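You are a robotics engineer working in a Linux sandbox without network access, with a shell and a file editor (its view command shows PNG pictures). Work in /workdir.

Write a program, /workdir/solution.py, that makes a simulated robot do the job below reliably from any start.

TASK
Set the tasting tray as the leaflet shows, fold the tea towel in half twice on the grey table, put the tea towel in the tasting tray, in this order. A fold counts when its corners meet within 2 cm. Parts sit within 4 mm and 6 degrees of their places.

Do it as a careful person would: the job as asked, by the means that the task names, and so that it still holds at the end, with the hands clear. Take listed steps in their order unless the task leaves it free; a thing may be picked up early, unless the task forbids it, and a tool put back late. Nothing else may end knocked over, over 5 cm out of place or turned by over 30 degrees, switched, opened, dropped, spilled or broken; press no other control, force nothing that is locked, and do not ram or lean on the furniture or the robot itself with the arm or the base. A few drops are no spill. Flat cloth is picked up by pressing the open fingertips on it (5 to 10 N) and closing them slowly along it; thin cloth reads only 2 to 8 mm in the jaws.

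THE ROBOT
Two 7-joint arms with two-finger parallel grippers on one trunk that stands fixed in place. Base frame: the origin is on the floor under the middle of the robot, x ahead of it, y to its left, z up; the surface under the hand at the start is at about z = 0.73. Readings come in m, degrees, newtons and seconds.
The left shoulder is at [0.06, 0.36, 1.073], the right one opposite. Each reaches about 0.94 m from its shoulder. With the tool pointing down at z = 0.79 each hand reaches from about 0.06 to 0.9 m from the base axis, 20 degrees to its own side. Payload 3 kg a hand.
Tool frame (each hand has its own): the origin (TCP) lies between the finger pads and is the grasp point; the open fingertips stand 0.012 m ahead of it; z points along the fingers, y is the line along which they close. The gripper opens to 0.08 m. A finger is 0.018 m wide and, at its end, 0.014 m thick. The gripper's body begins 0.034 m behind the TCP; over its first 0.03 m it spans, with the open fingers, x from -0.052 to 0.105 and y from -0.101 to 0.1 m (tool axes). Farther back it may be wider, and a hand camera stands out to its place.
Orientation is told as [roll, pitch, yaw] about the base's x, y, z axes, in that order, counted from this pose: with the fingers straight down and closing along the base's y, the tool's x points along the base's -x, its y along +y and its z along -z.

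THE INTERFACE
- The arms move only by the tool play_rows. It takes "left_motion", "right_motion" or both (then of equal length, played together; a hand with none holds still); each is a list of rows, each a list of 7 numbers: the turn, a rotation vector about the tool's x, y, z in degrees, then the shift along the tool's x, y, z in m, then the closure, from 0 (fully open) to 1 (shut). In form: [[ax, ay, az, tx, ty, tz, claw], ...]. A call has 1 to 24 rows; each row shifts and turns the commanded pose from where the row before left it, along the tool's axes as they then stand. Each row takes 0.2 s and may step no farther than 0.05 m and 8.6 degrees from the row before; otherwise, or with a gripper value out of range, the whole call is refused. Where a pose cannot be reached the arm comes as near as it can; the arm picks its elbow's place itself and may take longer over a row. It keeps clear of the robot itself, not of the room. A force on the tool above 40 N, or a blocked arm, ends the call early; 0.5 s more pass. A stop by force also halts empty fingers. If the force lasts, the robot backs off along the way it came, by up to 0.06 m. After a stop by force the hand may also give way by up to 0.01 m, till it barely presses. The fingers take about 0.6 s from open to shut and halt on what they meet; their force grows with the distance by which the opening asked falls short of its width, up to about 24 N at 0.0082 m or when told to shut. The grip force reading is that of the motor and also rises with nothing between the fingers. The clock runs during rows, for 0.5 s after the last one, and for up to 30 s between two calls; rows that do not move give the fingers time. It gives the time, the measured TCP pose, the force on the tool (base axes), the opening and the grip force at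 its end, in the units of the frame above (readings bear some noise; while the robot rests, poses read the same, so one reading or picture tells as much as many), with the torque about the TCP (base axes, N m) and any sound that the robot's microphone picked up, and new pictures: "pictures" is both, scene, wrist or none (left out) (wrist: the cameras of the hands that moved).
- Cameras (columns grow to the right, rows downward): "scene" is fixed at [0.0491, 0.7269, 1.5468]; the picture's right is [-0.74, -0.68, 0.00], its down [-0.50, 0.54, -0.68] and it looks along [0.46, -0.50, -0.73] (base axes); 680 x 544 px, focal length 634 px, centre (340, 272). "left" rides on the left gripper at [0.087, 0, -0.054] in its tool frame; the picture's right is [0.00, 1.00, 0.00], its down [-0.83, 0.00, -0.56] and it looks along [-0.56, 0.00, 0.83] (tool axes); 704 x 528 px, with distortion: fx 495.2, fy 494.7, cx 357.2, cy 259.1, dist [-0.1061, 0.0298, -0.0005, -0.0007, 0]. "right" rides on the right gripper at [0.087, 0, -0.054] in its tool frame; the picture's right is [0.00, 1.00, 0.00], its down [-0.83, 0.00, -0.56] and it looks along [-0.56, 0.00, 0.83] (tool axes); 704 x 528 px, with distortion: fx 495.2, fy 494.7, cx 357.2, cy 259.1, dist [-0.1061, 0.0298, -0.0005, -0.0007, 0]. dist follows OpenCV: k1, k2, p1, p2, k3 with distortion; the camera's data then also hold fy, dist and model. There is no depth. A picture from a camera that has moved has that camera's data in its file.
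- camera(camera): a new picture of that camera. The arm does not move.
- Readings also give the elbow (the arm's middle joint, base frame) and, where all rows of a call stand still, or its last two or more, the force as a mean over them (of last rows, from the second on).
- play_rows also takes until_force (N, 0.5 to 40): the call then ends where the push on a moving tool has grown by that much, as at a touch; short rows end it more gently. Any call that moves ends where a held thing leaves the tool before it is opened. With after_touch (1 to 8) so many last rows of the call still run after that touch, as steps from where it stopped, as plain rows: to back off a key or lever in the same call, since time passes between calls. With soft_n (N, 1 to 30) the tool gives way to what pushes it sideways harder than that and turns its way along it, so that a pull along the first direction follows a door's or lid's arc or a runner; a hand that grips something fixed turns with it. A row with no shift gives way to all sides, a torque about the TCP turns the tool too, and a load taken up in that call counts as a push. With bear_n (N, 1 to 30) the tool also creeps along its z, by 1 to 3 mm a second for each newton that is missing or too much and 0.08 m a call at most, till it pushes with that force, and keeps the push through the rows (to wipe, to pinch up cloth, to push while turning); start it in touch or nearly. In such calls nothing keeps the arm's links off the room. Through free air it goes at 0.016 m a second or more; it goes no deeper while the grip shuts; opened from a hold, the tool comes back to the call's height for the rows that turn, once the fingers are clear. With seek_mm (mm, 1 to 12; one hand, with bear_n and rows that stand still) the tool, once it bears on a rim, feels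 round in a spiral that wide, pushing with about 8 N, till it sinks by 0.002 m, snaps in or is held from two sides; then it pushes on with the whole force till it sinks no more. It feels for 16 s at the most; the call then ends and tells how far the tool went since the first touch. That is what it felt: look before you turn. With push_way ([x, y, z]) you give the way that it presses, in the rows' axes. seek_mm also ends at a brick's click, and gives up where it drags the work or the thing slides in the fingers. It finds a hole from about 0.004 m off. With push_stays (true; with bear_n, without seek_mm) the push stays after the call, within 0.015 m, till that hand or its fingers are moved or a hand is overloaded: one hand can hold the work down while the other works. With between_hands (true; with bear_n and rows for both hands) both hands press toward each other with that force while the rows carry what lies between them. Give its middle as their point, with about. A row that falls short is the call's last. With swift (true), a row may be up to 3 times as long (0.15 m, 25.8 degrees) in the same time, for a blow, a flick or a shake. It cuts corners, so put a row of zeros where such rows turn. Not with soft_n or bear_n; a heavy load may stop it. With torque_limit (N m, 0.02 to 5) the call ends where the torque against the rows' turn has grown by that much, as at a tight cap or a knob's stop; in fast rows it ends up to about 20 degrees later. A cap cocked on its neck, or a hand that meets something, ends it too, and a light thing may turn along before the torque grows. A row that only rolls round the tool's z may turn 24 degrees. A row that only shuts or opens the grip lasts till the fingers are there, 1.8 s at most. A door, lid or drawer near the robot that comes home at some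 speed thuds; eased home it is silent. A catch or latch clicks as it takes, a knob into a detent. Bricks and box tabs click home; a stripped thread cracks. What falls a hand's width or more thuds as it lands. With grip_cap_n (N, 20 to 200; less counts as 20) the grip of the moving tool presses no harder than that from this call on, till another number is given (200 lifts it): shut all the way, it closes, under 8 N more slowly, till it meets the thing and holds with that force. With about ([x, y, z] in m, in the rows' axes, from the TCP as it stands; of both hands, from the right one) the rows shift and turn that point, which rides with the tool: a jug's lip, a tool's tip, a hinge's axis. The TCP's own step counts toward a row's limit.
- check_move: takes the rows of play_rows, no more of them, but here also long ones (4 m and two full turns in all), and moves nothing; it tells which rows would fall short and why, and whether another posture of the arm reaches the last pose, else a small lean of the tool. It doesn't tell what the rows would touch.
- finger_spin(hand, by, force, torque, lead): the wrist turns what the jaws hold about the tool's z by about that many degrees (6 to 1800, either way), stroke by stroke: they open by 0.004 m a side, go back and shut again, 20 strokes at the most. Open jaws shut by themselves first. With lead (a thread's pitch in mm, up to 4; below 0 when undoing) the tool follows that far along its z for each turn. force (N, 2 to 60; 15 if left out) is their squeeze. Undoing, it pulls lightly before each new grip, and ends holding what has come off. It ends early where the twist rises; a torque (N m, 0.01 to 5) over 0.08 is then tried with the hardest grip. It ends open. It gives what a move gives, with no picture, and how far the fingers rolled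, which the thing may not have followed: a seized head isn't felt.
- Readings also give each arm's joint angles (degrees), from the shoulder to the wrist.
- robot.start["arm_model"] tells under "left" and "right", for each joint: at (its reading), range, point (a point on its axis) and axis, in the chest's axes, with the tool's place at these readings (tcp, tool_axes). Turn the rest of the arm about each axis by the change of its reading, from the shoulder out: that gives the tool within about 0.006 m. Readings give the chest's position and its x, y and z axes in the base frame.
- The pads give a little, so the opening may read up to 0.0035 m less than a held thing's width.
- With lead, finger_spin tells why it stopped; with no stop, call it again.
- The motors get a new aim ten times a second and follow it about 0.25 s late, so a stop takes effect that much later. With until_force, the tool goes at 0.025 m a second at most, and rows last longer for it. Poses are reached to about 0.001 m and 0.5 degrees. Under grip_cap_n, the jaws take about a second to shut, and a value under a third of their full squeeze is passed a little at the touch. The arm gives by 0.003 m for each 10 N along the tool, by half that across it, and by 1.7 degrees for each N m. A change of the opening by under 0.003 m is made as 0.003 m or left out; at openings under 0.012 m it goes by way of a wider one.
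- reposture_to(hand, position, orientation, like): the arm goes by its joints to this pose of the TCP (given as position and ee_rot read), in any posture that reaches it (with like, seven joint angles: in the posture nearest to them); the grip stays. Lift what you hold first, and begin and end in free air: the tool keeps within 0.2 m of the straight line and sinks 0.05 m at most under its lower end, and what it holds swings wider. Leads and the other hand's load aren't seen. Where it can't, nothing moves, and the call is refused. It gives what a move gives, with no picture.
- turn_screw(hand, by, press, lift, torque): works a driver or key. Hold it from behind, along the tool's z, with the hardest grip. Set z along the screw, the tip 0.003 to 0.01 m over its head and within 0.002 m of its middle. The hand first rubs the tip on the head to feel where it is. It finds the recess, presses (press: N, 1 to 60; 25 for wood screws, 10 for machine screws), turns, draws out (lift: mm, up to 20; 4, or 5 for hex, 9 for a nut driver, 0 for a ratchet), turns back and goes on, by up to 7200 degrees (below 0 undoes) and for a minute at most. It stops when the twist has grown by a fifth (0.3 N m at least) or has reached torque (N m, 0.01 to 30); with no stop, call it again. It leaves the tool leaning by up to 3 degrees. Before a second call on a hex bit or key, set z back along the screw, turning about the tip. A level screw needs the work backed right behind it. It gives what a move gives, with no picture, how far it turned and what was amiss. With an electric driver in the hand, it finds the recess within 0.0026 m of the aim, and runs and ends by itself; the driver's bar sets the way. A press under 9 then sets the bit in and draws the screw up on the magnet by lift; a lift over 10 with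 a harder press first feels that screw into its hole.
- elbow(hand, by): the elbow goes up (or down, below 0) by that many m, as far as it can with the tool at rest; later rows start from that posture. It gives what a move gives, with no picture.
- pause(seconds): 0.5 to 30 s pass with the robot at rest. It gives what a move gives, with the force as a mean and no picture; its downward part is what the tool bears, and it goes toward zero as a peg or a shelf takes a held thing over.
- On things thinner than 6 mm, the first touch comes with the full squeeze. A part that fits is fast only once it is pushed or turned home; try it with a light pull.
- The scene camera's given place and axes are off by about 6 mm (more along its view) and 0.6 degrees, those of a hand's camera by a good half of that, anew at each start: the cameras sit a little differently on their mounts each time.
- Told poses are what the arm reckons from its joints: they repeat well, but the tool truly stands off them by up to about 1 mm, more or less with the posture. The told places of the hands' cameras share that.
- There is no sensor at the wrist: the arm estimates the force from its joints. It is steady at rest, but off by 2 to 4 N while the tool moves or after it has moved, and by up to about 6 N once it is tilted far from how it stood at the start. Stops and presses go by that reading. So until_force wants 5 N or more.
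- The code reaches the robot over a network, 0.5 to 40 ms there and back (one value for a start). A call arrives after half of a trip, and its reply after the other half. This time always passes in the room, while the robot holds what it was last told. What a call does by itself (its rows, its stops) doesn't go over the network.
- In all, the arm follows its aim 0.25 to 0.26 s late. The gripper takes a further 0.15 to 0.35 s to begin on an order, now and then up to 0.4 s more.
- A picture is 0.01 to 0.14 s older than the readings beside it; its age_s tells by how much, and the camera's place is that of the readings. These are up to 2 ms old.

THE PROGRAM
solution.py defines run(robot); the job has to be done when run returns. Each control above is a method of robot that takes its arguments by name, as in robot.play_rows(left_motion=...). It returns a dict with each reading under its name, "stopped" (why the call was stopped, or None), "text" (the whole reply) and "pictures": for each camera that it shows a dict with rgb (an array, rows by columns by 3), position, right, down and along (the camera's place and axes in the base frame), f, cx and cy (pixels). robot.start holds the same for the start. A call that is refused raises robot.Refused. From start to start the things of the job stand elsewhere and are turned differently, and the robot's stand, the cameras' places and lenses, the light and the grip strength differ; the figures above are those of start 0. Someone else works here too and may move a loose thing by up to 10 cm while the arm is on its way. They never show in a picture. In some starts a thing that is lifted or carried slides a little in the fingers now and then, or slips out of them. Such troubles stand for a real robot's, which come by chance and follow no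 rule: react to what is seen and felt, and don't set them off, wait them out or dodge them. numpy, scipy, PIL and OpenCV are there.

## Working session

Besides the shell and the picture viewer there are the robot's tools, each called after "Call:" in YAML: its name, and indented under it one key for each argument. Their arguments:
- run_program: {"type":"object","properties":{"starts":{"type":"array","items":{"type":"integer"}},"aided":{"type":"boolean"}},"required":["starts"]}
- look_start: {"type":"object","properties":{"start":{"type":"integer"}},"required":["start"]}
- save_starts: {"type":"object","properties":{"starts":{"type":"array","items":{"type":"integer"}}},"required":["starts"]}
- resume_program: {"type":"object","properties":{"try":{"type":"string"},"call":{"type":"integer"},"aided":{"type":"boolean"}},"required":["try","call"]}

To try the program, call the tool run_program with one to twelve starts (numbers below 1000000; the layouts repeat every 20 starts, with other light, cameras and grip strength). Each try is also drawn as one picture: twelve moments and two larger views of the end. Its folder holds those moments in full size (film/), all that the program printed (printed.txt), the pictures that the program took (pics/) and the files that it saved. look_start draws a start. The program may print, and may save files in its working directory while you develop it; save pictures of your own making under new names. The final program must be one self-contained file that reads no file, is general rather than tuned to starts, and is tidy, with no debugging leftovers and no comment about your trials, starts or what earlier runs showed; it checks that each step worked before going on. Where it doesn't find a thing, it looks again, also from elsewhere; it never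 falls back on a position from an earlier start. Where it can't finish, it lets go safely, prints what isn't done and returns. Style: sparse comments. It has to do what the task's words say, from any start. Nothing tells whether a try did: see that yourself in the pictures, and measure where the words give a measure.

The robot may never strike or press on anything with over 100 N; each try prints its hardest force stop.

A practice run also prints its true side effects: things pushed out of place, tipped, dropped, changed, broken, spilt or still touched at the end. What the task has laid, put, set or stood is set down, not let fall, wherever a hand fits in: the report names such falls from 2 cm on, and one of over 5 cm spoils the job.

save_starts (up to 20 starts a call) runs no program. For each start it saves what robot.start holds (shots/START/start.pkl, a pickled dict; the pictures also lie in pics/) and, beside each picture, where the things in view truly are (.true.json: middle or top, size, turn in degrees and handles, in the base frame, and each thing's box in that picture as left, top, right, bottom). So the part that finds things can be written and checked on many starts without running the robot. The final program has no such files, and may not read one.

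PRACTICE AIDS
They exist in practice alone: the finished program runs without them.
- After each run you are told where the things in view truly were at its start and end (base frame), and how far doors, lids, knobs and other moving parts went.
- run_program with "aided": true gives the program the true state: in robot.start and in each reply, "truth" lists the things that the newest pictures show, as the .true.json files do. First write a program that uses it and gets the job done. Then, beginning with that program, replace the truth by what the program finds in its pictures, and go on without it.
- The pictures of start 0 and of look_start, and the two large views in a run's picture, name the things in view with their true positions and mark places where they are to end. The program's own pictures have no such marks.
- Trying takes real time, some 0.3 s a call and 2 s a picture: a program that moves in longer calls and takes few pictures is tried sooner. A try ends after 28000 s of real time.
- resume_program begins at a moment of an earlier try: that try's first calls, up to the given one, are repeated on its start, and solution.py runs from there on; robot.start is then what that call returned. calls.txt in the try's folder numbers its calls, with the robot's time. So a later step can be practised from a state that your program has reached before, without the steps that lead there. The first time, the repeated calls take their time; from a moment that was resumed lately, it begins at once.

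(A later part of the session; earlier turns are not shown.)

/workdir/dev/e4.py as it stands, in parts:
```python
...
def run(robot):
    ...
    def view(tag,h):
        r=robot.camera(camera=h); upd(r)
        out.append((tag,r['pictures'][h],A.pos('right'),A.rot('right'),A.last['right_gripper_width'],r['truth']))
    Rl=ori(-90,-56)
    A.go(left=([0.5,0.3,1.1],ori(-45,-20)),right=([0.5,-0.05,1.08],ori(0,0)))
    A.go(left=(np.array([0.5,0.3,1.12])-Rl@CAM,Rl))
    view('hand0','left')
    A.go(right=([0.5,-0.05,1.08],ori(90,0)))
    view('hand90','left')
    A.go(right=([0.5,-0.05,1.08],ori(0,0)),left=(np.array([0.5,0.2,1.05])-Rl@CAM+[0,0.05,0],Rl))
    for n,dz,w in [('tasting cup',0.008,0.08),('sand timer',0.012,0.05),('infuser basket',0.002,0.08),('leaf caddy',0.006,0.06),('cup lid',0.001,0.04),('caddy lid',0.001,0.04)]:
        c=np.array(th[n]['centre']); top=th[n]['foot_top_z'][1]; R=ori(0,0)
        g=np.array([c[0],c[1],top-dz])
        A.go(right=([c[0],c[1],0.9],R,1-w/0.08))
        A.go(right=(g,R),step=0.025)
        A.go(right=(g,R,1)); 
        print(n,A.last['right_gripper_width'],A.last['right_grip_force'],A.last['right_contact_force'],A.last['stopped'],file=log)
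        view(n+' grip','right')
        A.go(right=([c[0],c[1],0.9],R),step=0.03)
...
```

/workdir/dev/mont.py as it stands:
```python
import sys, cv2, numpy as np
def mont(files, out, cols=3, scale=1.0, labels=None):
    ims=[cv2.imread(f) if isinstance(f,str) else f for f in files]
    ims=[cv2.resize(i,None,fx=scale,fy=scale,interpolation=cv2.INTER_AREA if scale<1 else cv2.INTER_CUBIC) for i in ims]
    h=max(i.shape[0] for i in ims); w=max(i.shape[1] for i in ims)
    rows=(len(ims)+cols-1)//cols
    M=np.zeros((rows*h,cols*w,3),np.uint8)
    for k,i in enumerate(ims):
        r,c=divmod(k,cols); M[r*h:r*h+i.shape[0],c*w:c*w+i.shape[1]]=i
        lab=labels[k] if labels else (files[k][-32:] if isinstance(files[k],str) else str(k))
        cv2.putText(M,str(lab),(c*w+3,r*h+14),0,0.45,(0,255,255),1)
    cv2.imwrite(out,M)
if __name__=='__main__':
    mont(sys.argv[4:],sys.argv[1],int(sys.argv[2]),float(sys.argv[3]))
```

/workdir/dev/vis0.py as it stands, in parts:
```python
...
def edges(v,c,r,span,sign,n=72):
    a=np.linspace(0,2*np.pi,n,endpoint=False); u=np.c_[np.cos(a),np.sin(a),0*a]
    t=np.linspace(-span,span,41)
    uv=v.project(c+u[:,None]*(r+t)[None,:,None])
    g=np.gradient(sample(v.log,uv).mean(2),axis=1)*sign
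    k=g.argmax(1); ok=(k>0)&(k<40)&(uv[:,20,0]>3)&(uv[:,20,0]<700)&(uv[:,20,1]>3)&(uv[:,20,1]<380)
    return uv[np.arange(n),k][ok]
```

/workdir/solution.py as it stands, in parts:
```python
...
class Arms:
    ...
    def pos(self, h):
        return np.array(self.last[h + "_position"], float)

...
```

```bash
cd /workdir; grep -v fine runs/006_start3/log.txt | cut -c1-200; grep fine runs/006_start3/log.txt | head -16 | tr -d '\n'; echo; grep -v fine runs/006_start11/log.txt | cut -c1-220
```

```text
{'name': 'leaf caddy', 'centre': [0.484, -0.045, 0.901], 'size': [0.039, 0.039, 0.046], 'yaw': -141.0, 'tilt': 0, 'foot_top_z': [0.878, 0.924]}
{'name': 'leaf caddy', 'centre': [0.458, -0.386, 0.784], 'size': [0.039, 0.039, 0.046], 'yaw': 159.0, 'tilt': 0, 'foot_top_z': [0.761, 0.807]} [-1.0, 11.7, -2.4, 155.4, 2.2, 13.0, 54.3]
leaf caddy x -3 [-3.1 -0.2 -0.5] [-2.2  0.7  8.7] None
leaf caddy x -2 [-0.9 -0.1 -1.4] [ 3.  -1.6  6.7] None
leaf caddy x -1 [-1.5 -0.2 -0.7] [-2.7  1.1  5.7] None
leaf caddy x 0 [-0.4 -0.2 -1.6] [ 3.3 -0.2  1.8] None
leaf caddy x 1 [ 1.   0.2 -2.5] [-2.2 -1.3  1.5] None
leaf caddy x 2 [ 1.6 -0.1 -1.7] [-0.6  0.   4. ] None
leaf caddy x 3 [ 2.7 -0.2 -1.1] [-1.7 -1.   6.4] None
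leaf caddy y -3 [ 0.9 -2.3 -3. ] [1.5 2.7 0.1] None
leaf caddy y -2 [ 0.1 -2.  -3.1] [-0.1  0.3 -0.1] None
leaf caddy y -1 [ 0.5 -1.3 -2.3] [0.2 1.9 1.8] None
leaf caddy y 0 [ 0.5  0.9 -0.8] [0.5 2.6 5.9] None
leaf caddy y 1 [ 0.5  0.4 -1.1] [-0.1 -1.6  4.3] None
leaf caddy y 2 [ 0.4  2.1 -0.4] [-1.2 -1.1  6.4] None
leaf caddy y 3 [ 0.5  2.8 -0.7] [-2.6 -2.2  7.6] None
leaf caddy floor [  0.4  -0.5 -10.3] [-2.3, -0.2, -0.5] stopped in row 15 (right hand): the force on the tool changed by as much as was asked; the commanded pose now lies on the row's line, as far alo
{'name': 'leaf caddy', 'centre': [0.458, -0.387, 0.759], 'size': [0.039, 0.039, 0.046], 'yaw': 159.0, 'tilt': 0, 'foot_top_z': [0.736, 0.782]}
{'name': 'sand timer', 'centre': [0.709, -0.126, 0.88], 'size': [0.032, 0.032, 0.084], 'yaw': -134.0, 'tilt': 0, 'foot_top_z': [0.838, 0.922]}
{'name': 'sand timer', 'centre': [0.457, -0.323, 0.803], 'size': [0.032, 0.032, 0.084], 'yaw': -134.0, 'tilt': 0, 'foot_top_z': [0.761, 0.845]} [0.9, 4.0, 4.3, 156.1, -0.5, 20.0, 5.4]
sand timer x -3 [-2.7 -0.5  0.4] [-0.2 -0.8  7.3] None
sand timer x -2 [-1.5 -0.1 -0.1] [-0.1 -0.1  7.1] None
sand timer x -1 [-0.5 -0.2  0. ] [-1.1 -2.4  8.6] None
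sand timer x 0 [ 0.4 -0.2 -3.3] [ 0.5 -1.1  0.9] None
sand timer x 1 [ 0.5  0.3 -2.9] [-0.8 -0.1  0.9] None
sand timer x 2 [ 2.1 -0.2 -3.3] [-1.  -0.5  1.3] None
sand timer x 3 [ 2.7  0.2 -0.7] [-3.2 -1.1  5.4] None
sand timer y -3 [ 0.8 -2.8 -0.1] [-1.6  2.5  8.3] None
sand timer y -2 [ 0.5 -1.2 -1.2] [0.  2.7 4.6] None
sand timer y -1 [ 0.  -0.9 -3.3] [-0.6  1.5 -0.4] None
sand timer y 0 [ 0.3  0.  -3.4] [ 0.8 -0.6  1.6] None
sand timer y 1 [ 0.1  0.4 -1.4] [ 2.7 -1.3  2.5] None
sand timer y 2 [ 0.6  1.6 -0.9] [ 0.3 -3.   2.4] None
sand timer y 3 [0.5 2.7 0.3] [-1.  -1.5  9.5] None
sand timer floor [ 0.1  0.2 -9.6] [-1.1, 1.1, -1.1] stopped in row 14 (right hand): the force on the tool changed by as much as was asked; the commanded pose now lies on the row's line, as far along a
{'name': 'sand timer', 'centre': [0.457, -0.323, 0.778], 'size': [0.032, 0.032, 0.084], 'yaw': -135.0, 'tilt': 0, 'foot_top_z': [0.736, 0.82]}
    fine [ 0.2 -0.5 -0.4]    fine [-0.5  0.2  0.4]    fine [-0.6  0.2  0.2]    fine [-0.4  0.4 -0.4]    fine [ 0.3 -0.4  0.5]    fine [-0.2 -0.1  0.2]    fine [-0.4  0.4  0.4]    fine [-0.3  0.3  0.2]    fine [ 0.5  0.  -0.9]    fine [ 0.1 -0.1 -0.7]    fine [0.2 0.2 0.2]    fine [0.3 0.1 0.2]    fine [-0.6 -0.4  0.8]    fine [ 0.3 -0.7 -1. ]    fine [ 0.9  0.6 -0.1]    fine [ 0.1 -0.4  0.6]
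{'name': 'leaf caddy', 'centre': [0.389, -0.101, 0.902], 'size': [0.039, 0.039, 0.046], 'yaw': -117.0, 'tilt': 1, 'foot_top_z': [0.878, 0.925]}
{'name': 'leaf caddy', 'centre': [0.309, -0.386, 0.785], 'size': [0.039, 0.039, 0.046], 'yaw': -177.0, 'tilt': 0, 'foot_top_z': [0.762, 0.808]} [-28.1, -1.6, 21.5, 172.0, 36.7, 25.2, 17.8]
leaf caddy x -3 [-1.8  0.  -2.1] [2.3 0.9 3.3] None
leaf caddy x -2 [-1.7 -0.1 -3.2] [-0.8 -0.7  0.1] None
leaf caddy x -1 [-1.4 -1.  -2.4] [-0.2  1.4  0.4] None
leaf caddy x 0 [-0.2 -0.2 -3.4] [-0.3 -1.5  0.7] None
leaf caddy x 1 [ 0.7 -0.2 -1.8] [-1.2 -0.8  2.7] None
leaf caddy x 2 [ 1.8 -0.2 -1.1] [-2.3  0.2  6.8] None
leaf caddy x 3 [ 3.  -0.3 -0.9] [-0.5  0.   5.8] None
leaf caddy y -3 [ 0.1 -2.9 -1.3] [-0.5  1.1  7.9] None
leaf caddy y -2 [ 0.7 -1.9 -1.1] [1.6 1.2 6.2] None
leaf caddy y -1 [-0.5 -0.9 -2.1] [-0.8  1.   2. ] None
leaf caddy y 0 [-0.8 -0.1 -3. ] [-0.6  0.7  1.2] None
leaf caddy y 1 [-0.1  1.1 -3.4] [1.2 0.3 0.5] None
leaf caddy y 2 [-0.3  1.7 -1.8] [-0.2 -1.7  2.9] None
leaf caddy y 3 [-0.4  3.5 -0.8] [-1.4  1.8  8.4] None
leaf caddy floor [ -0.1  -0.1 -10.5] [1.1, 0.5, 1.5] stopped in row 16 (right hand): the force on the tool changed by as much as was asked; the commanded pose now lies on the row's line, as far along as the tool got
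{'name': 'leaf caddy', 'centre': [0.309, -0.388, 0.759], 'size': [0.039, 0.039, 0.046], 'yaw': -177.0, 'tilt': 0, 'foot_top_z': [0.736, 0.782]}
{'name': 'sand timer', 'centre': [0.563, -0.104, 0.881], 'size': [0.032, 0.032, 0.084], 'yaw': -10.0, 'tilt': 0, 'foot_top_z': [0.839, 0.924]}
{'name': 'sand timer', 'centre': [0.308, -0.323, 0.803], 'size': [0.032, 0.032, 0.084], 'yaw': -10.0, 'tilt': 0, 'foot_top_z': [0.761, 0.845]} [-19.4, -12.1, 30.5, 170.6, 15.0, 38.5, -3.6]
sand timer x -3 [-2.1 -0.3 -0.4] [0.  1.3 6.8] None
sand timer x -2 [-1.   0.2 -1.4] [3.  0.8 4.5] None
sand timer x -1 [-0.5  0.1 -2.8] [ 1.   1.8 -1.4] None
sand timer x 0 [-0.1  0.4 -2.9] [-1.4  0.2 -0.6] None
sand timer x 1 [ 1.  -0.2 -2.9] [ 0.  -0.4  0.1] None
sand timer x 2 [ 1.9 -0.2 -3.2] [-0.7  0.6  2.1] None
sand timer x 3 [ 2.8 -0.5 -0.9] [-3.   0.7  7.1] None
sand timer y -3 [ 1.  -2.3 -1.5] [-2.4  0.4  4.4] None
sand timer y -2 [ 0.7 -1.8 -2.8] [ 0.8  1.3 -0.9] None
sand timer y -1 [-0.1 -0.7 -3.7] [-0.2  0.1  1.5] None
sand timer y 0 [ 0.1  0.1 -2.3] [ 0.  -0.5 -0.3] None
sand timer y 1 [ 0.2  1.4 -0.4] [-3.3 -3.4  9.4] None
sand timer y 2 [0.1 2.1 0. ] [-2.7 -0.8 10. ] None
sand timer y 3 [ 1.5  2.8 -0.2] [-1.7  1.1 12.3] None
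sand timer floor [  0.6  -0.9 -10.1] [0.6, -0.4, 0.9] stopped in row 16 (right hand): the force on the tool changed by as much as was asked; the commanded pose now lies on the row's line, as far along as the tool got
{'name': 'sand timer', 'centre': [0.308, -0.324, 0.778], 'size': [0.032, 0.032, 0.084], 'yaw': -10.0, 'tilt': 0, 'foot_top_z': [0.736, 0.82]}
```

```bash
cd /workdir
mkdir -p src; cat > src/00_head.py <<'E'
"""Set the tasting tray, fold the tea towel in half twice and put it in the tray."""
from dataclasses import dataclass

import cv2
import numpy as np
from scipy import ndimage
from scipy.optimize import least_squares
from scipy.spatial.transform import Rotation

TABLE = 0.73
HANDS = ("left", "right")
SHOULDER = {"left": np.array([0.06, 0.36, 1.073]), "right": np.array([0.06, -0.36, 1.073])}
PARK = {"left": np.array([0.42, 0.45, 1.1]), "right": np.array([0.42, -0.42, 1.1])}
LENS = np.array([0.087, 0.0, -0.054])
LENS_AXIS = np.array([-0.56, 0.0, 0.83])
UP = np.array([0.0, 0.0, 1.0])


class Trouble(Exception):
    """A step did not work; it may be tried again."""


def unit(v):
    v = np.asarray(v, float)
    return v / max(np.linalg.norm(v), 1e-9)


def dist(a, b):
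    return float(np.linalg.norm(np.asarray(a)[:2] - np.asarray(b)[:2]))


def at(xy, height=0.0):
    """The point at this height over the table."""
    return np.array([xy[0], xy[1], TABLE + height])


def heading(v):
    return float(np.degrees(np.arctan2(v[1], v[0])))


def way(degrees):
    return np.array([np.cos(np.radians(degrees)), np.sin(np.radians(degrees))])


def wrap(degrees):
    return (degrees + 180) % 360 - 180


def spin(degrees):
    return Rotation.from_euler("z", degrees, degrees=True).as_matrix()


def tool(yaw=0.0, pitch=0.0, roll=0.0):
    return Rotation.from_euler("xyz", [roll, pitch, yaw], degrees=True).as_matrix() @ np.diag([-1.0, 1.0, -1.0])


def ramp(value, low, high):
    return np.clip((value - low) / (high - low), 0, 1)


def block(x, y, z, step=0.008):
    """Points that fill a box."""
    axes = [np.linspace(a, b, int(np.ceil(abs(b - a) / step)) + 1) for a, b in (x, y, z)]
    return np.stack(np.meshgrid(*axes), -1).reshape(-1, 3)


E
cat > src/10_view.py <<'E'
# ---------------------------------------------------------------- pictures

def sample(image, uv):
    shape = uv.shape[:-1]
    flat = uv.reshape(-1, 2).astype(np.float32)
    grid = np.pad(flat, ((0, -len(flat) % 1024), (0, 0))).reshape(-1, 1024, 2)
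    out = cv2.remap(image, grid, None, cv2.INTER_LINEAR, borderMode=cv2.BORDER_REPLICATE)
    return out.reshape(-1, *image.shape[2:])[:len(flat)].reshape(*shape, *image.shape[2:])


class View:
    """A hand camera's picture. `mount` corrects the camera's told place (shift, turn)."""

    def __init__(self, picture, tcp, axes, width, mount):
        self.tcp, self.axes, self.mount = tcp, axes, mount
        self.rgb = picture["rgb"].astype(np.float32)
        self.told_place = np.array(picture["position"], float)
        told = np.array([picture["right"], picture["down"], picture["along"]], float).T
        self.told_axes = Rotation.from_matrix(told).as_matrix()
        self.focal = np.array([picture["f"], picture.get("fy", picture["f"])])
        self.centre = np.array([picture["cx"], picture["cy"]])
        self.warp = np.array(picture.get("dist", np.zeros(5)), float)
        self.log = np.log(cv2.GaussianBlur(self.rgb, (0, 0), 0.8) + 8)
        self.free = np.zeros(self.rgb.shape[:2], np.float32)
        self.free[2:-2, 2:-2] = 1
        for side in (-1, 1):
            pad = block((-0.012, 0.012), (width / 2 - 0.003, width / 2 + 0.018), (-0.008, 0.015), 1)
            root = block((-0.014, 0.014), (width / 2 + 0.004, width / 2 + 0.03), (-0.02, -0.012), 1)
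            corners = self.project(tcp + (np.r_[pad, root] * [1, side, 1]) @ axes.T, True)
            cv2.fillConvexPoly(self.free, cv2.convexHull(corners.astype(np.int32)), 0)

    def pose(self, mount=None):
        mount = self.mount if mount is None else mount
        return (self.told_place + self.told_axes @ mount[:3],
                self.told_axes @ Rotation.from_rotvec(mount[3:]).as_matrix())

    @property
    def place(self):
        return self.pose()[0]

    def project(self, points, far_off=False):
        place, axes = self.pose()
        q = (points - place) @ axes
        depth = np.maximum(q[..., 2], 1e-4)
        x, y = q[..., 0] / depth, q[..., 1] / depth
        r2 = x * x + y * y
        k1, k2, p1, p2, k3 = self.warp
        gain = 1 + r2 * (k1 + r2 * (k2 + r2 * k3))
        uv = np.stack([x * gain + 2 * p1 * x * y + p2 * (r2 + 2 * x * x),
                       y * gain + p1 * (r2 + 2 * y * y) + 2 * p2 * x * y], -1) * self.focal + self.centre
        return np.clip(uv, -2e3, 3e3) if far_off else np.where(r2[..., None] < 2, uv, -50.0)

    def sees(self, points):
        return sample(self.free, self.project(points)) > 0.99

    def rays(self, uv):
        matrix = np.array([[self.focal[0], 0, self.centre[0]], [0, self.focal[1], self.centre[1]], [0, 0, 1]])
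        flat = cv2.undistortPoints(np.asarray(uv, float).reshape(-1, 1, 2), matrix, self.warp).reshape(-1, 2)
        return np.c_[flat, np.ones(len(flat))] @ self.pose()[1].T

    def chart(self, grid, height=0.0):
        """The picture laid on a level plane, and where it is valid."""
        points = grid.points(height)
        uv = self.project(points)
        fineness = grid.cell * self.focal[0] / np.linalg.norm(points.mean((0, 1)) - self.place)
        return sample(cv2.GaussianBlur(self.rgb, (0, 0), max(0.5, 0.4 * fineness)), uv), sample(self.free, uv) > 0.99


class Grid:
    """A level raster; rows run along x and columns along y."""

    def __init__(self, low, high, cell):
        self.low, self.cell = np.array(low[:2], float), cell
        self.shape = tuple(int(n) + 1 for n in (np.array(high[:2]) - self.low) / cell)

    @classmethod
    def around(cls, middle, reach, cell):
        return cls(np.array(middle[:2]) - reach, np.array(middle[:2]) + reach, cell)

    def points(self, height=0.0):
        xy = self.xy(np.moveaxis(np.indices(self.shape), 0, -1))
        return np.dstack([xy, np.full(self.shape, TABLE + height)])

    def xy(self, index):
        return self.low + np.asarray(index) * self.cell

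    def index(self, xy):
        return (np.asarray(xy)[..., :2] - self.low) / self.cell

    def read(self, image, xy):
        return sample(image.astype(np.float32), self.index(xy)[..., ::-1])


def blur(image, sigma):
    return cv2.GaussianBlur(image.astype(np.float32), (0, 0), sigma)


def slopes(image):
    return cv2.Sobel(image, -1, 0, 1, scale=0.125), cv2.Sobel(image, -1, 1, 0, scale=0.125)


def edge_field(log, valid, spread):
    """Edge direction as a doubled angle, of length near 1 on a clear edge."""
    a, b = slopes(log)
    aa, bb, ab = (blur(v.sum(2), spread) for v in (a * a, b * b, a * b))
    floor = 2.5 * np.median((aa + bb)[valid]) + 3e-4 if valid.any() else 1.0
    gain = cv2.erode(valid.astype(np.float32), np.ones((5, 5))) / (aa + bb + floor)
    return ((aa - bb) * gain).astype(np.float32), (2 * ab * gain).astype(np.float32)


def hues(rgb):
    """Red against green and blue against green, as log ratios."""
    log = np.log(rgb + 4)
    return log[..., 0] - log[..., 1], log[..., 2] - log[..., 1]


def ring_score(field, radii, cell):
    """For each cell, the share of these circles round it that runs along edges."""
    size = int(max(radii) / cell) + 3
    i, j = np.mgrid[-size:size + 1, -size:size + 1]
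    r, angle = np.hypot(i, j), 2 * np.arctan2(j, i)
    band = sum(np.exp(-0.5 * ((r - radius / cell) / 0.6) ** 2) for radius in radii)
    band /= band.sum()
    return sum(cv2.filter2D(f, -1, (band * k).astype(np.float32), borderType=cv2.BORDER_CONSTANT)
               for f, k in zip(field, (np.cos(angle), np.sin(angle))))


def ring_mean(image, inner, outer, cell):
    size = int(outer / cell) + 1
    r = np.hypot(*np.mgrid[-size:size + 1, -size:size + 1]) * cell
    band = ((r >= inner) & (r <= outer)).astype(np.float32)
    return cv2.filter2D(image.astype(np.float32), -1, band / band.sum())


def peaks(score, apart, count):
    score, found = score.copy(), []
    for _ in range(count):
        i, j = np.unravel_index(score.argmax(), score.shape)
        found.append((float(score[i, j]), (i, j)))
        cv2.circle(score, (int(j), int(i)), int(apart), -1, -1)
    return found


E
cat > src/20_parts.py <<'E'
# ---------------------------------------------------------------- the parts and the tray

DECK, FLOOR, WALL = 0.016, 0.006, 0.028
# Pockets, from the cup's to the caddy's: (place along their row, radius).
POCKETS = ((0.066, 0.0272), (-0.008, 0.0165), (-0.072, 0.020))


def is_red(r, b):
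    return ramp(r, 0.4, 0.7) * ramp(b, -0.7, -0.45)


def is_teal(r, b):
    return ramp(-r, 0.15, 0.35) * ramp(b, -0.22, -0.1)


def is_brass(r, b):
    return ramp(-b, 0.65, 0.95) * ramp(r, 0.0, 0.12)


def is_green(r, b):
    return ramp(-r, 0.03, 0.15) * ramp(-b, 0.12, 0.25)


def is_grey(r, b):
    return ramp(np.hypot(r, b), 0.3, 0.18)


@dataclass(frozen=True)
class Part:
    """A round part. Heights count from its foot; a circle is (height, radius)."""
    name: str
    colour: object
    height: float
    radius: float
    face: tuple      # circles seen whole from above
    sides: tuple     # circles of which only the near arc shows
    grip: float      # width where it is gripped
    tips: float      # how low the fingertips may reach
    pocket: int
    under: object    # the part that it rests on, if any
    seat: float      # its foot over the table when in place
    entry: float     # its foot over the table when it meets the rim


CUP = Part("cup", is_grey, 0.066, 0.029, ((0.066, 0.029), (0.066, 0.0255)), ((0.001, 0.0245),),
           0.058, 0.048, 0, None, FLOOR, DECK)
BASKET = Part("basket", is_grey, 0.055, 0.029, ((0.055, 0.029), (0.055, 0.0255)), ((0.041, 0.029), (0.001, 0.0195)),
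              0.058, 0.043, 0, CUP, 0.031, 0.072)
CUP_LID = Part("cup lid", is_teal, 0.026, 0.029, ((0.0095, 0.029), (0.026, 0.007)), (),
               0.015, 0.0125, 0, BASKET, 0.080, 0.086)
TIMER = Part("sand timer", is_red, 0.084, 0.016, ((0.0835, 0.0155),), ((0.072, 0.0157), (0.0005, 0.0155)),
             0.0315, 0.069, 1, None, FLOOR, DECK)
CADDY = Part("caddy", is_green, 0.046, 0.0195, ((0.046, 0.0193), (0.046, 0.0163)), ((0.0005, 0.019),),
             0.0386, 0.030, 2, None, FLOOR, DECK)
CADDY_LID = Part("caddy lid", is_brass, 0.024, 0.0195, ((0.008, 0.0193), (0.024, 0.006)), (),
                 0.013, 0.0115, 2, CADDY, 0.046, 0.052)
LEAFLET_ORDER = (CUP, BASKET, CUP_LID, TIMER, CADDY, CADDY_LID)


@dataclass
class Tray:
    row: np.ndarray   # middle of the row of pockets
    yaw: float

    def spot(self, ahead, left):
        return self.row + ahead * way(self.yaw) + left * way(self.yaw + 90)

    def pocket(self, k):
        return self.spot(0, POCKETS[k][0])

    def local(self, points):
        return (np.asarray(points)[..., :2] - self.row) @ np.array([way(self.yaw), way(self.yaw + 90)]).T

    def gap(self, points):
        """Level distance from its outline, below 0 inside."""
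        q = np.abs(self.local(points) - [0.137, 0]) - [0.185, 0.105]
        return np.linalg.norm(np.maximum(q, 0), axis=-1) + np.minimum(q.max(-1), 0)


def spot_tray(view, grid):
    rgb, valid = view.chart(grid, DECK)
    field = edge_field(np.log(rgb + 8), valid, 0.8)
    r, b = hues(rgb)
    wood = ramp(r, 0.08, 0.18) * ramp(-b, 0.25, 0.4)
    rings = [np.maximum(ring_score(field, [radius], grid.cell), 0) * ring_mean(wood, radius, radius + 0.008, grid.cell)
             for _, radius in POCKETS]
    best = (0.0, None)
    yaws = np.arange(-180, 180, 0.5)
    along = np.stack([way(y + 90) for y in yaws])
    for score, index in peaks(rings[0], 0.02 / grid.cell, 4):
        rows = grid.xy(index) - POCKETS[0][0] * along
        others = [grid.read(cv2.dilate(rings[k], np.ones((3, 3))), rows + POCKETS[k][0] * along) for k in (1, 2)]
        total = (score * others[0] * others[1]) ** (1 / 3)
        k = total.argmax()
        if total[k] > best[0]:
            best = (float(total[k]), Tray(rows[k], float(yaws[k])))
    return best


def spot_part(view, part, grid, foot=0.0, count=3):
    """Likely places of a standing part, best first: (score, xy, rim brightness against the ground)."""
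    height, radius = part.face[0]
    rgb, valid = view.chart(grid, foot + height)
    log = np.log(rgb + 8)
    ring = ring_score(edge_field(log, valid, 0.8), [r for h, r in part.face if h == height], grid.cell)
    tint = part.colour(*hues(blur(rgb, 1))) * valid
    score = np.maximum(ring, 0) * ramp(ring_mean(tint, 0, radius - 0.001, grid.cell), 0.25, 0.7)
    light = log.mean(2)
    rim = ring_mean(light, radius - 0.003, radius - 0.001, grid.cell)
    ground = ring_mean(light, radius + 0.012, radius + 0.02, grid.cell)
    return [(s, grid.xy(k), float(rim[k] - ground[k])) for s, k in peaks(score, radius / grid.cell, count)]


def outline(circles, towards=None, arc=180, count=64):
    """Points and tangents of circles round the z axis, within `arc` degrees of a heading."""
    angle = np.radians((towards or 0) + np.linspace(-arc, arc, int(count * arc / 180) + 8, endpoint=False))
    radial = np.c_[np.cos(angle), np.sin(angle), 0 * angle]
    points = [radial * r + UP * h for h, r in circles]
    return np.reshape(points, (-1, 3)), np.tile(np.cross(UP, radial), (len(circles), 1))


def posed(points, pose):
    """A pose is the foot's place and a rotation vector."""
    return Rotation.from_rotvec(pose[3:]).apply(points) + pose[:3]


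def fit_outline(view, points, tangents, place, start, slack, held=False):
    """Fit an outline to the edges. place(parameters) gives its pose; returns the parameters and the share that fits."""
    start, slack = np.array(start, float), np.array(slack, float)
    values, share = start, 0.0
    for reach in (0.002, 0.0012, 0.0008):
        pose = place(values)
        uv = view.project(posed(points, pose))
        along = view.project(posed(points + 0.0005 * tangents, pose)) - uv
        normal = along[:, ::-1] * [1, -1] / (np.linalg.norm(along, axis=1)[:, None] + 1e-9)
        span = max(reach * view.focal[0] / np.linalg.norm(pose[:3] - view.place), 2.0)
        steps = np.linspace(-span, span, 25)
        profile = sample(view.log, uv[:, None] + normal[:, None] * steps[:, None])
        slope = np.linalg.norm(np.gradient(profile, steps, axis=1), axis=2)
        k = (slope * np.exp(-0.25 * (steps / span) ** 2)).argmax(1)
        shown = (uv > 2).all(1) & (uv < np.array(view.free.shape[::-1]) - 3).all(1)
        if not held:
            shown &= sample(view.free, uv) > 0.99
        good = shown & (k > 0) & (k < 24) & (slope.max(1) > 0.025)
        if good.sum() < 12:
            return values, 0.0
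        edge = (uv + normal * steps[k][:, None])[good]

        def misfit(v):
            off = ((view.project(posed(points[good], place(v))) - edge) * normal[good]).sum(1)
            return np.r_[off / 0.6, (v - start) / slack]

        fit = least_squares(misfit, values, loss="soft_l1", x_scale=slack, max_nfev=15)
        values = fit.x
        share = (np.abs(fit.fun[:good.sum()]) < 2.5).sum() / max(shown.sum(), 0.6 * len(points))
    return values, float(share)


def fit_level(view, circles, foot, sides=(), give=1e-5):
    """Refine the foot of something round and upright; `give` is how far its height may be off."""
    whole, near = outline(circles), outline(sides, heading(view.place - foot), 55)
    points, tangents = (np.r_[a, b] for a, b in zip(whole, near))
    return fit_outline(view, points, tangents, lambda v: np.r_[v, 0, 0, 0], foot, [0.01, 0.01, give])


E
cat > mk <<'E'
#!/bin/bash
# usage: ./mk [extra files]  -> solution.py ; lib.py holds the sources without extras
cd /workdir; cat src/*.py > dev/lib.py; cat src/*.py "$@" > solution.py; python3 -m py_compile solution.py
E
chmod +x mk; ./mk; cat > dev/t1.py <<'E'
import pickle,sys,time
sys.path.insert(0,'/workdir/dev')
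from lib import *
np.set_printoptions(precision=2,suppress=True,linewidth=220)
N=dict(zip(['tasting cup','infuser basket','cup lid','sand timer','leaf caddy','caddy lid'],LEAFLET_ORDER))
for s in range(12):
    D=pickle.load(open(f'/workdir/runs/004_start{s}/views.pkl','rb'))
    th={t['name']:t for d in D for t in d[4] if 'centre' in t}
    V=[View(d[1],d[2],d[3],0.08,np.zeros(6)) for d in D]
    t0=time.time(); G=Grid((0.2,-0.6),(0.85,0.25),0.001)
    sc,tr=spot_tray(V[0],G)
    print(s,'tray %.2f'%sc,(tr.row-th['tasting tray']['centre'][:2]+[0.137,0])*1e3,tr.yaw,'%.1fs'%(time.time()-t0),end=' | ')
    for n,p in N.items():
        c=spot_part(V[1],p,G); tp=np.array(th[n]['centre'][:2])
        good=[x for x in c if dist(x[1],tp)<0.012]; bad=[x for x in c if dist(x[1],tp)>=0.012]
        print(p.name[:7],'%.2f/%.2f'%(good[0][0] if good else -1,bad[0][0]),('b%.2f'%good[0][2] if good and p.colour is is_grey else ''),end='  ')
    print('%.1fs'%(time.time()-t0))
E
python3 dev/t1.py
```

```text
0 tray 0.18 [73.4  -2.16] -176.0 0.4s | cup 0.64/0.73 b0.43  basket 0.74/0.65 b0.03  cup lid 0.79/0.03   sand ti 0.87/0.11   caddy 0.87/0.39   caddy l 0.93/0.02   1.8s
1 tray 0.82 [ 2. -2.] 0.0 0.3s | cup 0.98/0.93 b0.60  basket 0.92/0.97 b0.16  cup lid 0.76/0.06   sand ti 0.91/0.02   caddy 0.91/0.59   caddy l 0.95/0.00   1.6s
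2 tray 0.30 [ 2.1  -4.36] -174.0 0.3s | cup 0.96/0.73 b0.46  basket 0.70/0.94 b0.19  cup lid 0.57/0.00   sand ti 0.94/0.21   caddy 0.93/0.44   caddy l 0.96/0.00   1.6s
3 tray 0.20 [78.82  6.2 ] -4.5 0.3s | cup 0.98/0.71 b0.59  basket 0.75/0.97 b-0.10  cup lid 0.87/0.03   sand ti 0.89/0.01   caddy 0.92/0.35   caddy l 0.93/0.00   1.6s
4 tray 0.22 [19.34 31.54] -57.5 0.3s | cup 0.95/0.90 b0.52  basket 0.89/0.93 b0.12  cup lid 0.88/0.00   sand ti 0.93/0.10   caddy -1.00/0.91   caddy l -1.00/0.94   1.5s
5 tray 0.96 [-3. -1.] 0.0 0.3s | cup 0.96/0.69 b0.42  basket 0.71/0.95 b-0.25  cup lid 0.82/0.03   sand ti 0.88/0.22   caddy 0.84/0.51   caddy l 0.93/0.06   1.5s
6 tray 0.28 [-3.33 -4.3 ] -174.5 0.3s | cup 0.95/0.71 b0.43  basket 0.70/0.93 b0.25  cup lid -1.00/0.00   sand ti 0.92/0.04   caddy 0.82/0.51   caddy l 0.95/0.00   1.6s
7 tray 0.93 [1.42 2.  ] -0.5 0.3s | cup 0.92/0.86 b0.40  basket 0.85/0.92 b0.29  cup lid 0.82/0.00   sand ti 0.89/0.13   caddy 0.89/0.48   caddy l 0.93/0.03   1.5s
8 tray 0.95 [ 2. -5.] 0.0 0.3s | cup 0.97/0.91 b0.49  basket 0.90/0.95 b0.59  cup lid 0.88/0.00   sand ti 0.90/0.22   caddy 0.87/0.37   caddy l 0.95/0.02   1.5s
9 tray 0.21 [ 68.7  -74.33] 84.5 0.3s | cup 0.96/0.93 b0.49  basket 0.90/0.95 b0.42  cup lid 0.36/0.00   sand ti 0.92/0.00   caddy 0.91/0.33   caddy l 0.92/0.08   1.6s
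10 tray 0.27 [ 0.96 -3.49] -173.0 0.3s | cup 0.97/0.73 b0.74  basket 0.73/0.96 b-0.03  cup lid 0.62/0.00   sand ti 0.85/0.08   caddy 0.92/0.47   caddy l 0.90/0.01   1.5s
11 tray 0.85 [-9.58  5.  ] -0.5 0.3s | cup -1.00/0.84   basket 0.80/0.38 b0.12  cup lid 0.79/0.00   sand ti 0.88/0.19   caddy 0.88/0.38   caddy l 0.93/0.06   1.5s/workdir/dev/lib.py:302: RuntimeWarning: invalid value encountered in power
  total = (score * others[0] * others[1]) ** (1 / 3)
```

```bash
cd /workdir; sed -i 's|total = (score \* others\[0\] \* others\[1\]) \*\* (1 / 3)|total = np.cbrt(score * others[0] * others[1])|' src/20_parts.py; ./mk; cat > dev/t2.py <<'E'
import pickle,sys,time
sys.path.insert(0,'/workdir/dev')
from lib import *
from mont import mont
np.set_printoptions(precision=1,suppress=True,linewidth=220)
N=dict(zip(['tasting cup','infuser basket','cup lid','sand timer','leaf caddy','caddy lid'],LEAFLET_ORDER))
ims=[]
for s in range(12):
    D=pickle.load(open(f'/workdir/runs/004_start{s}/views.pkl','rb'))
    th={t['name']:t for d in D for t in d[4] if 'centre' in t}
    V=[View(d[1],d[2],d[3],0.08,np.zeros(6)) for d in D]
    G=Grid((0.2,-0.6),(0.85,0.25),0.001)
    sc,tr=spot_tray(V[0],G)
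    print(s,'tray %.2f'%sc,(tr.row-th['tasting tray']['centre'][:2]+[0.137,0])*1e3,tr.yaw,end=' | ')
    for k,(n,p) in enumerate(N.items()):
        tp=np.array(th[n]['centre'][:2]); v=V[6+k]
        c=spot_part(v,p,Grid.around(tp,0.1,0.0008))[0]
        f,sh=fit_level(v,p.face,at(c[1]),p.sides,give=0.01)
        print(p.name[:5],'%.2f %.2f'%(c[0],sh),(f-at(tp))*1e3,end='  ')
    print()
    ims.append(D[1][1]['rgb'][:,:,::-1].copy())
mont(ims,'/workdir/view/a.png',4,0.7)
E
python3 dev/t2.py
```

```text
0 tray 0.92 [0. 2.] 0.0 | cup 0.91 0.98 [1.1 1.2 2.2]  baske 0.75 0.87 [1.5 0.7 1.8]  cup l 0.85 0.76 [2.3 1.9 1.7]  sand  0.90 0.94 [ 3.4 -0.2 -0.6]  caddy 0.89 0.99 [2.1 0.3 1.4]  caddy 0.96 0.83 [3.2 0.9 0.7]  
1 tray 0.82 [ 2. -2.] 0.0 | cup 0.93 0.98 [ 1.9 -1.6  0.8]  baske 0.90 0.84 [ 2.  -1.5  0.8]  cup l 0.90 0.77 [ 2.8 -1.4  0.2]  sand  0.87 0.93 [ 4.4 -1.4 -3.2]  caddy 0.91 0.98 [ 3.4 -2.2 -0.7]  caddy 0.97 0.92 [ 4.6 -1.5 -1.9]  
2 tray 0.93 [ 2. -2.] 0.0 | cup 0.92 1.00 [-1.  -1.3  5.1]  baske 0.83 0.82 [-1.2 -0.7  5.2]  cup l 0.86 0.78 [-0.1 -0.9  5.3]  sand  0.92 0.85 [ 0.5 -1.6  1.4]  caddy 0.88 0.99 [-0.9 -1.4  4.5]  caddy 0.96 0.87 [ 1.2 -1.4  3.7]  
3 tray 0.94 [ 0.4 -1. ] -0.5 | cup 0.88 0.98 [ 0.7 -1.8 -0.7]  baske 0.92 0.90 [-0.3 -0.9 -1.1]  cup l 0.92 0.71 [ 0.5 -1.1 -1.1]  sand  0.83 0.77 [ 1.2 -1.1 -3.2]  caddy 0.88 0.97 [ 1.4 -1.5 -2.3]  caddy 0.97 0.84 [ 1.9 -1.5 -2.6]  
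4 tray 0.92 [-11.  -5.] 0.0 | cup 0.92 0.90 [-9.8 -4.2  1.4]  baske 0.88 0.80 [-9.7 -4.8  0.7]  cup l 0.91 0.78 [-9.  -4.9  0.2]  sand  0.90 0.94 [-9.  -4.2 -1.1]  caddy 0.95 1.00 [-8.8 -4.9  0.3]  caddy 0.96 0.90 [-8.2 -5.1 -0.2]  
5 tray 0.96 [-3. -1.] 0.0 | cup 0.82 0.63 [-2.3 -2.5  1.1]  baske 0.84 0.86 [-5.7 -2.   4.5]  cup l 0.84 0.90 [-2.5 -2.  -0.1]  sand  0.92 0.90 [-3.8 -2.3  1.4]  caddy 0.88 0.97 [-4.7 -1.   4. ]  caddy 0.95 0.93 [-4.4 -2.6  2.9]  
6 tray 0.92 [-4. -1.] 0.0 | cup 0.93 0.98 [-6.8 -0.8  5.3]  baske 0.81 0.84 [-6.2 -0.3  5.1]  cup l 0.82 0.75 [-5.8 -0.4  5.6]  sand  0.91 0.94 [-5.4 -0.9  2.1]  caddy 0.82 0.95 [-5.6 -0.2  4.6]  caddy 0.95 0.94 [-5.2 -1.2  3. ]  
7 tray 0.93 [1.4 2. ] -0.5 | cup 0.71 0.92 [ 3.6 -0.2 -5. ]  baske 0.82 0.88 [ 4.1 -0.3 -5.1]  cup l 0.91 0.81 [ 4.5 -0.2 -6. ]  sand  0.87 0.74 [-2.1  0.1  0.2]  caddy 0.78 0.95 [ 4.7 -0.7 -6.2]  caddy 0.96 0.88 [ 6.   0.2 -7.5]  
8 tray 0.95 [ 2. -5.] 0.0 | cup 0.95 1.00 [-0.3 -5.7  4. ]  baske 0.83 0.85 [ 0.2 -5.7  3.1]  cup l 0.90 0.76 [ 0.1 -4.9  3.4]  sand  0.88 0.83 [ 1.3 -5.1  0.4]  caddy 0.88 0.95 [ 1.2 -4.8  2.6]  caddy 0.97 0.88 [ 2.  -5.   3.3]  
9 tray 0.93 [-4.6 -1. ] -0.5 | cup 0.90 0.95 [-2.4 -0.  -3.1]  baske 0.66 0.81 [-2.6 -0.4 -3.5]  cup l 0.92 0.76 [-2.5 -0.3 -3.8]  sand  0.92 0.98 [-0.6 -0.9 -6.5]  caddy 0.82 0.96 [-1.  -0.6 -4.3]  caddy 0.97 0.91 [-0.4 -0.7 -5.8]  
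10 tray 0.95 [ 1. -1.] 0.0 | cup 0.87 0.97 [-1.3 -3.2  4.9]  baske 0.77 0.89 [-1.5 -2.5  4.7]  cup l 0.85 0.84 [-1.  -2.3  3.7]  sand  0.84 0.87 [ 0.1 -2.6  1.2]  caddy 0.87 0.95 [-0.5 -2.6  3.8]  caddy 0.96 0.84 [-0.6 -2.7  4.3]  
11 tray 0.85 [-9.6  5. ] -0.5 | cup 0.05 0.47 [ 28.3 -91.1   2.5]  baske 0.67 0.73 [-3.8  2.2  2.1]  cup l 0.88 0.70 [-5.3  1.9  3.8]  sand  0.84 0.93 [-6.3  2.9  1.9]  caddy 0.78 0.98 [-5.   1.8  3.6]  caddy 0.94 0.90 [-4.8  2.5  2.3]  
```

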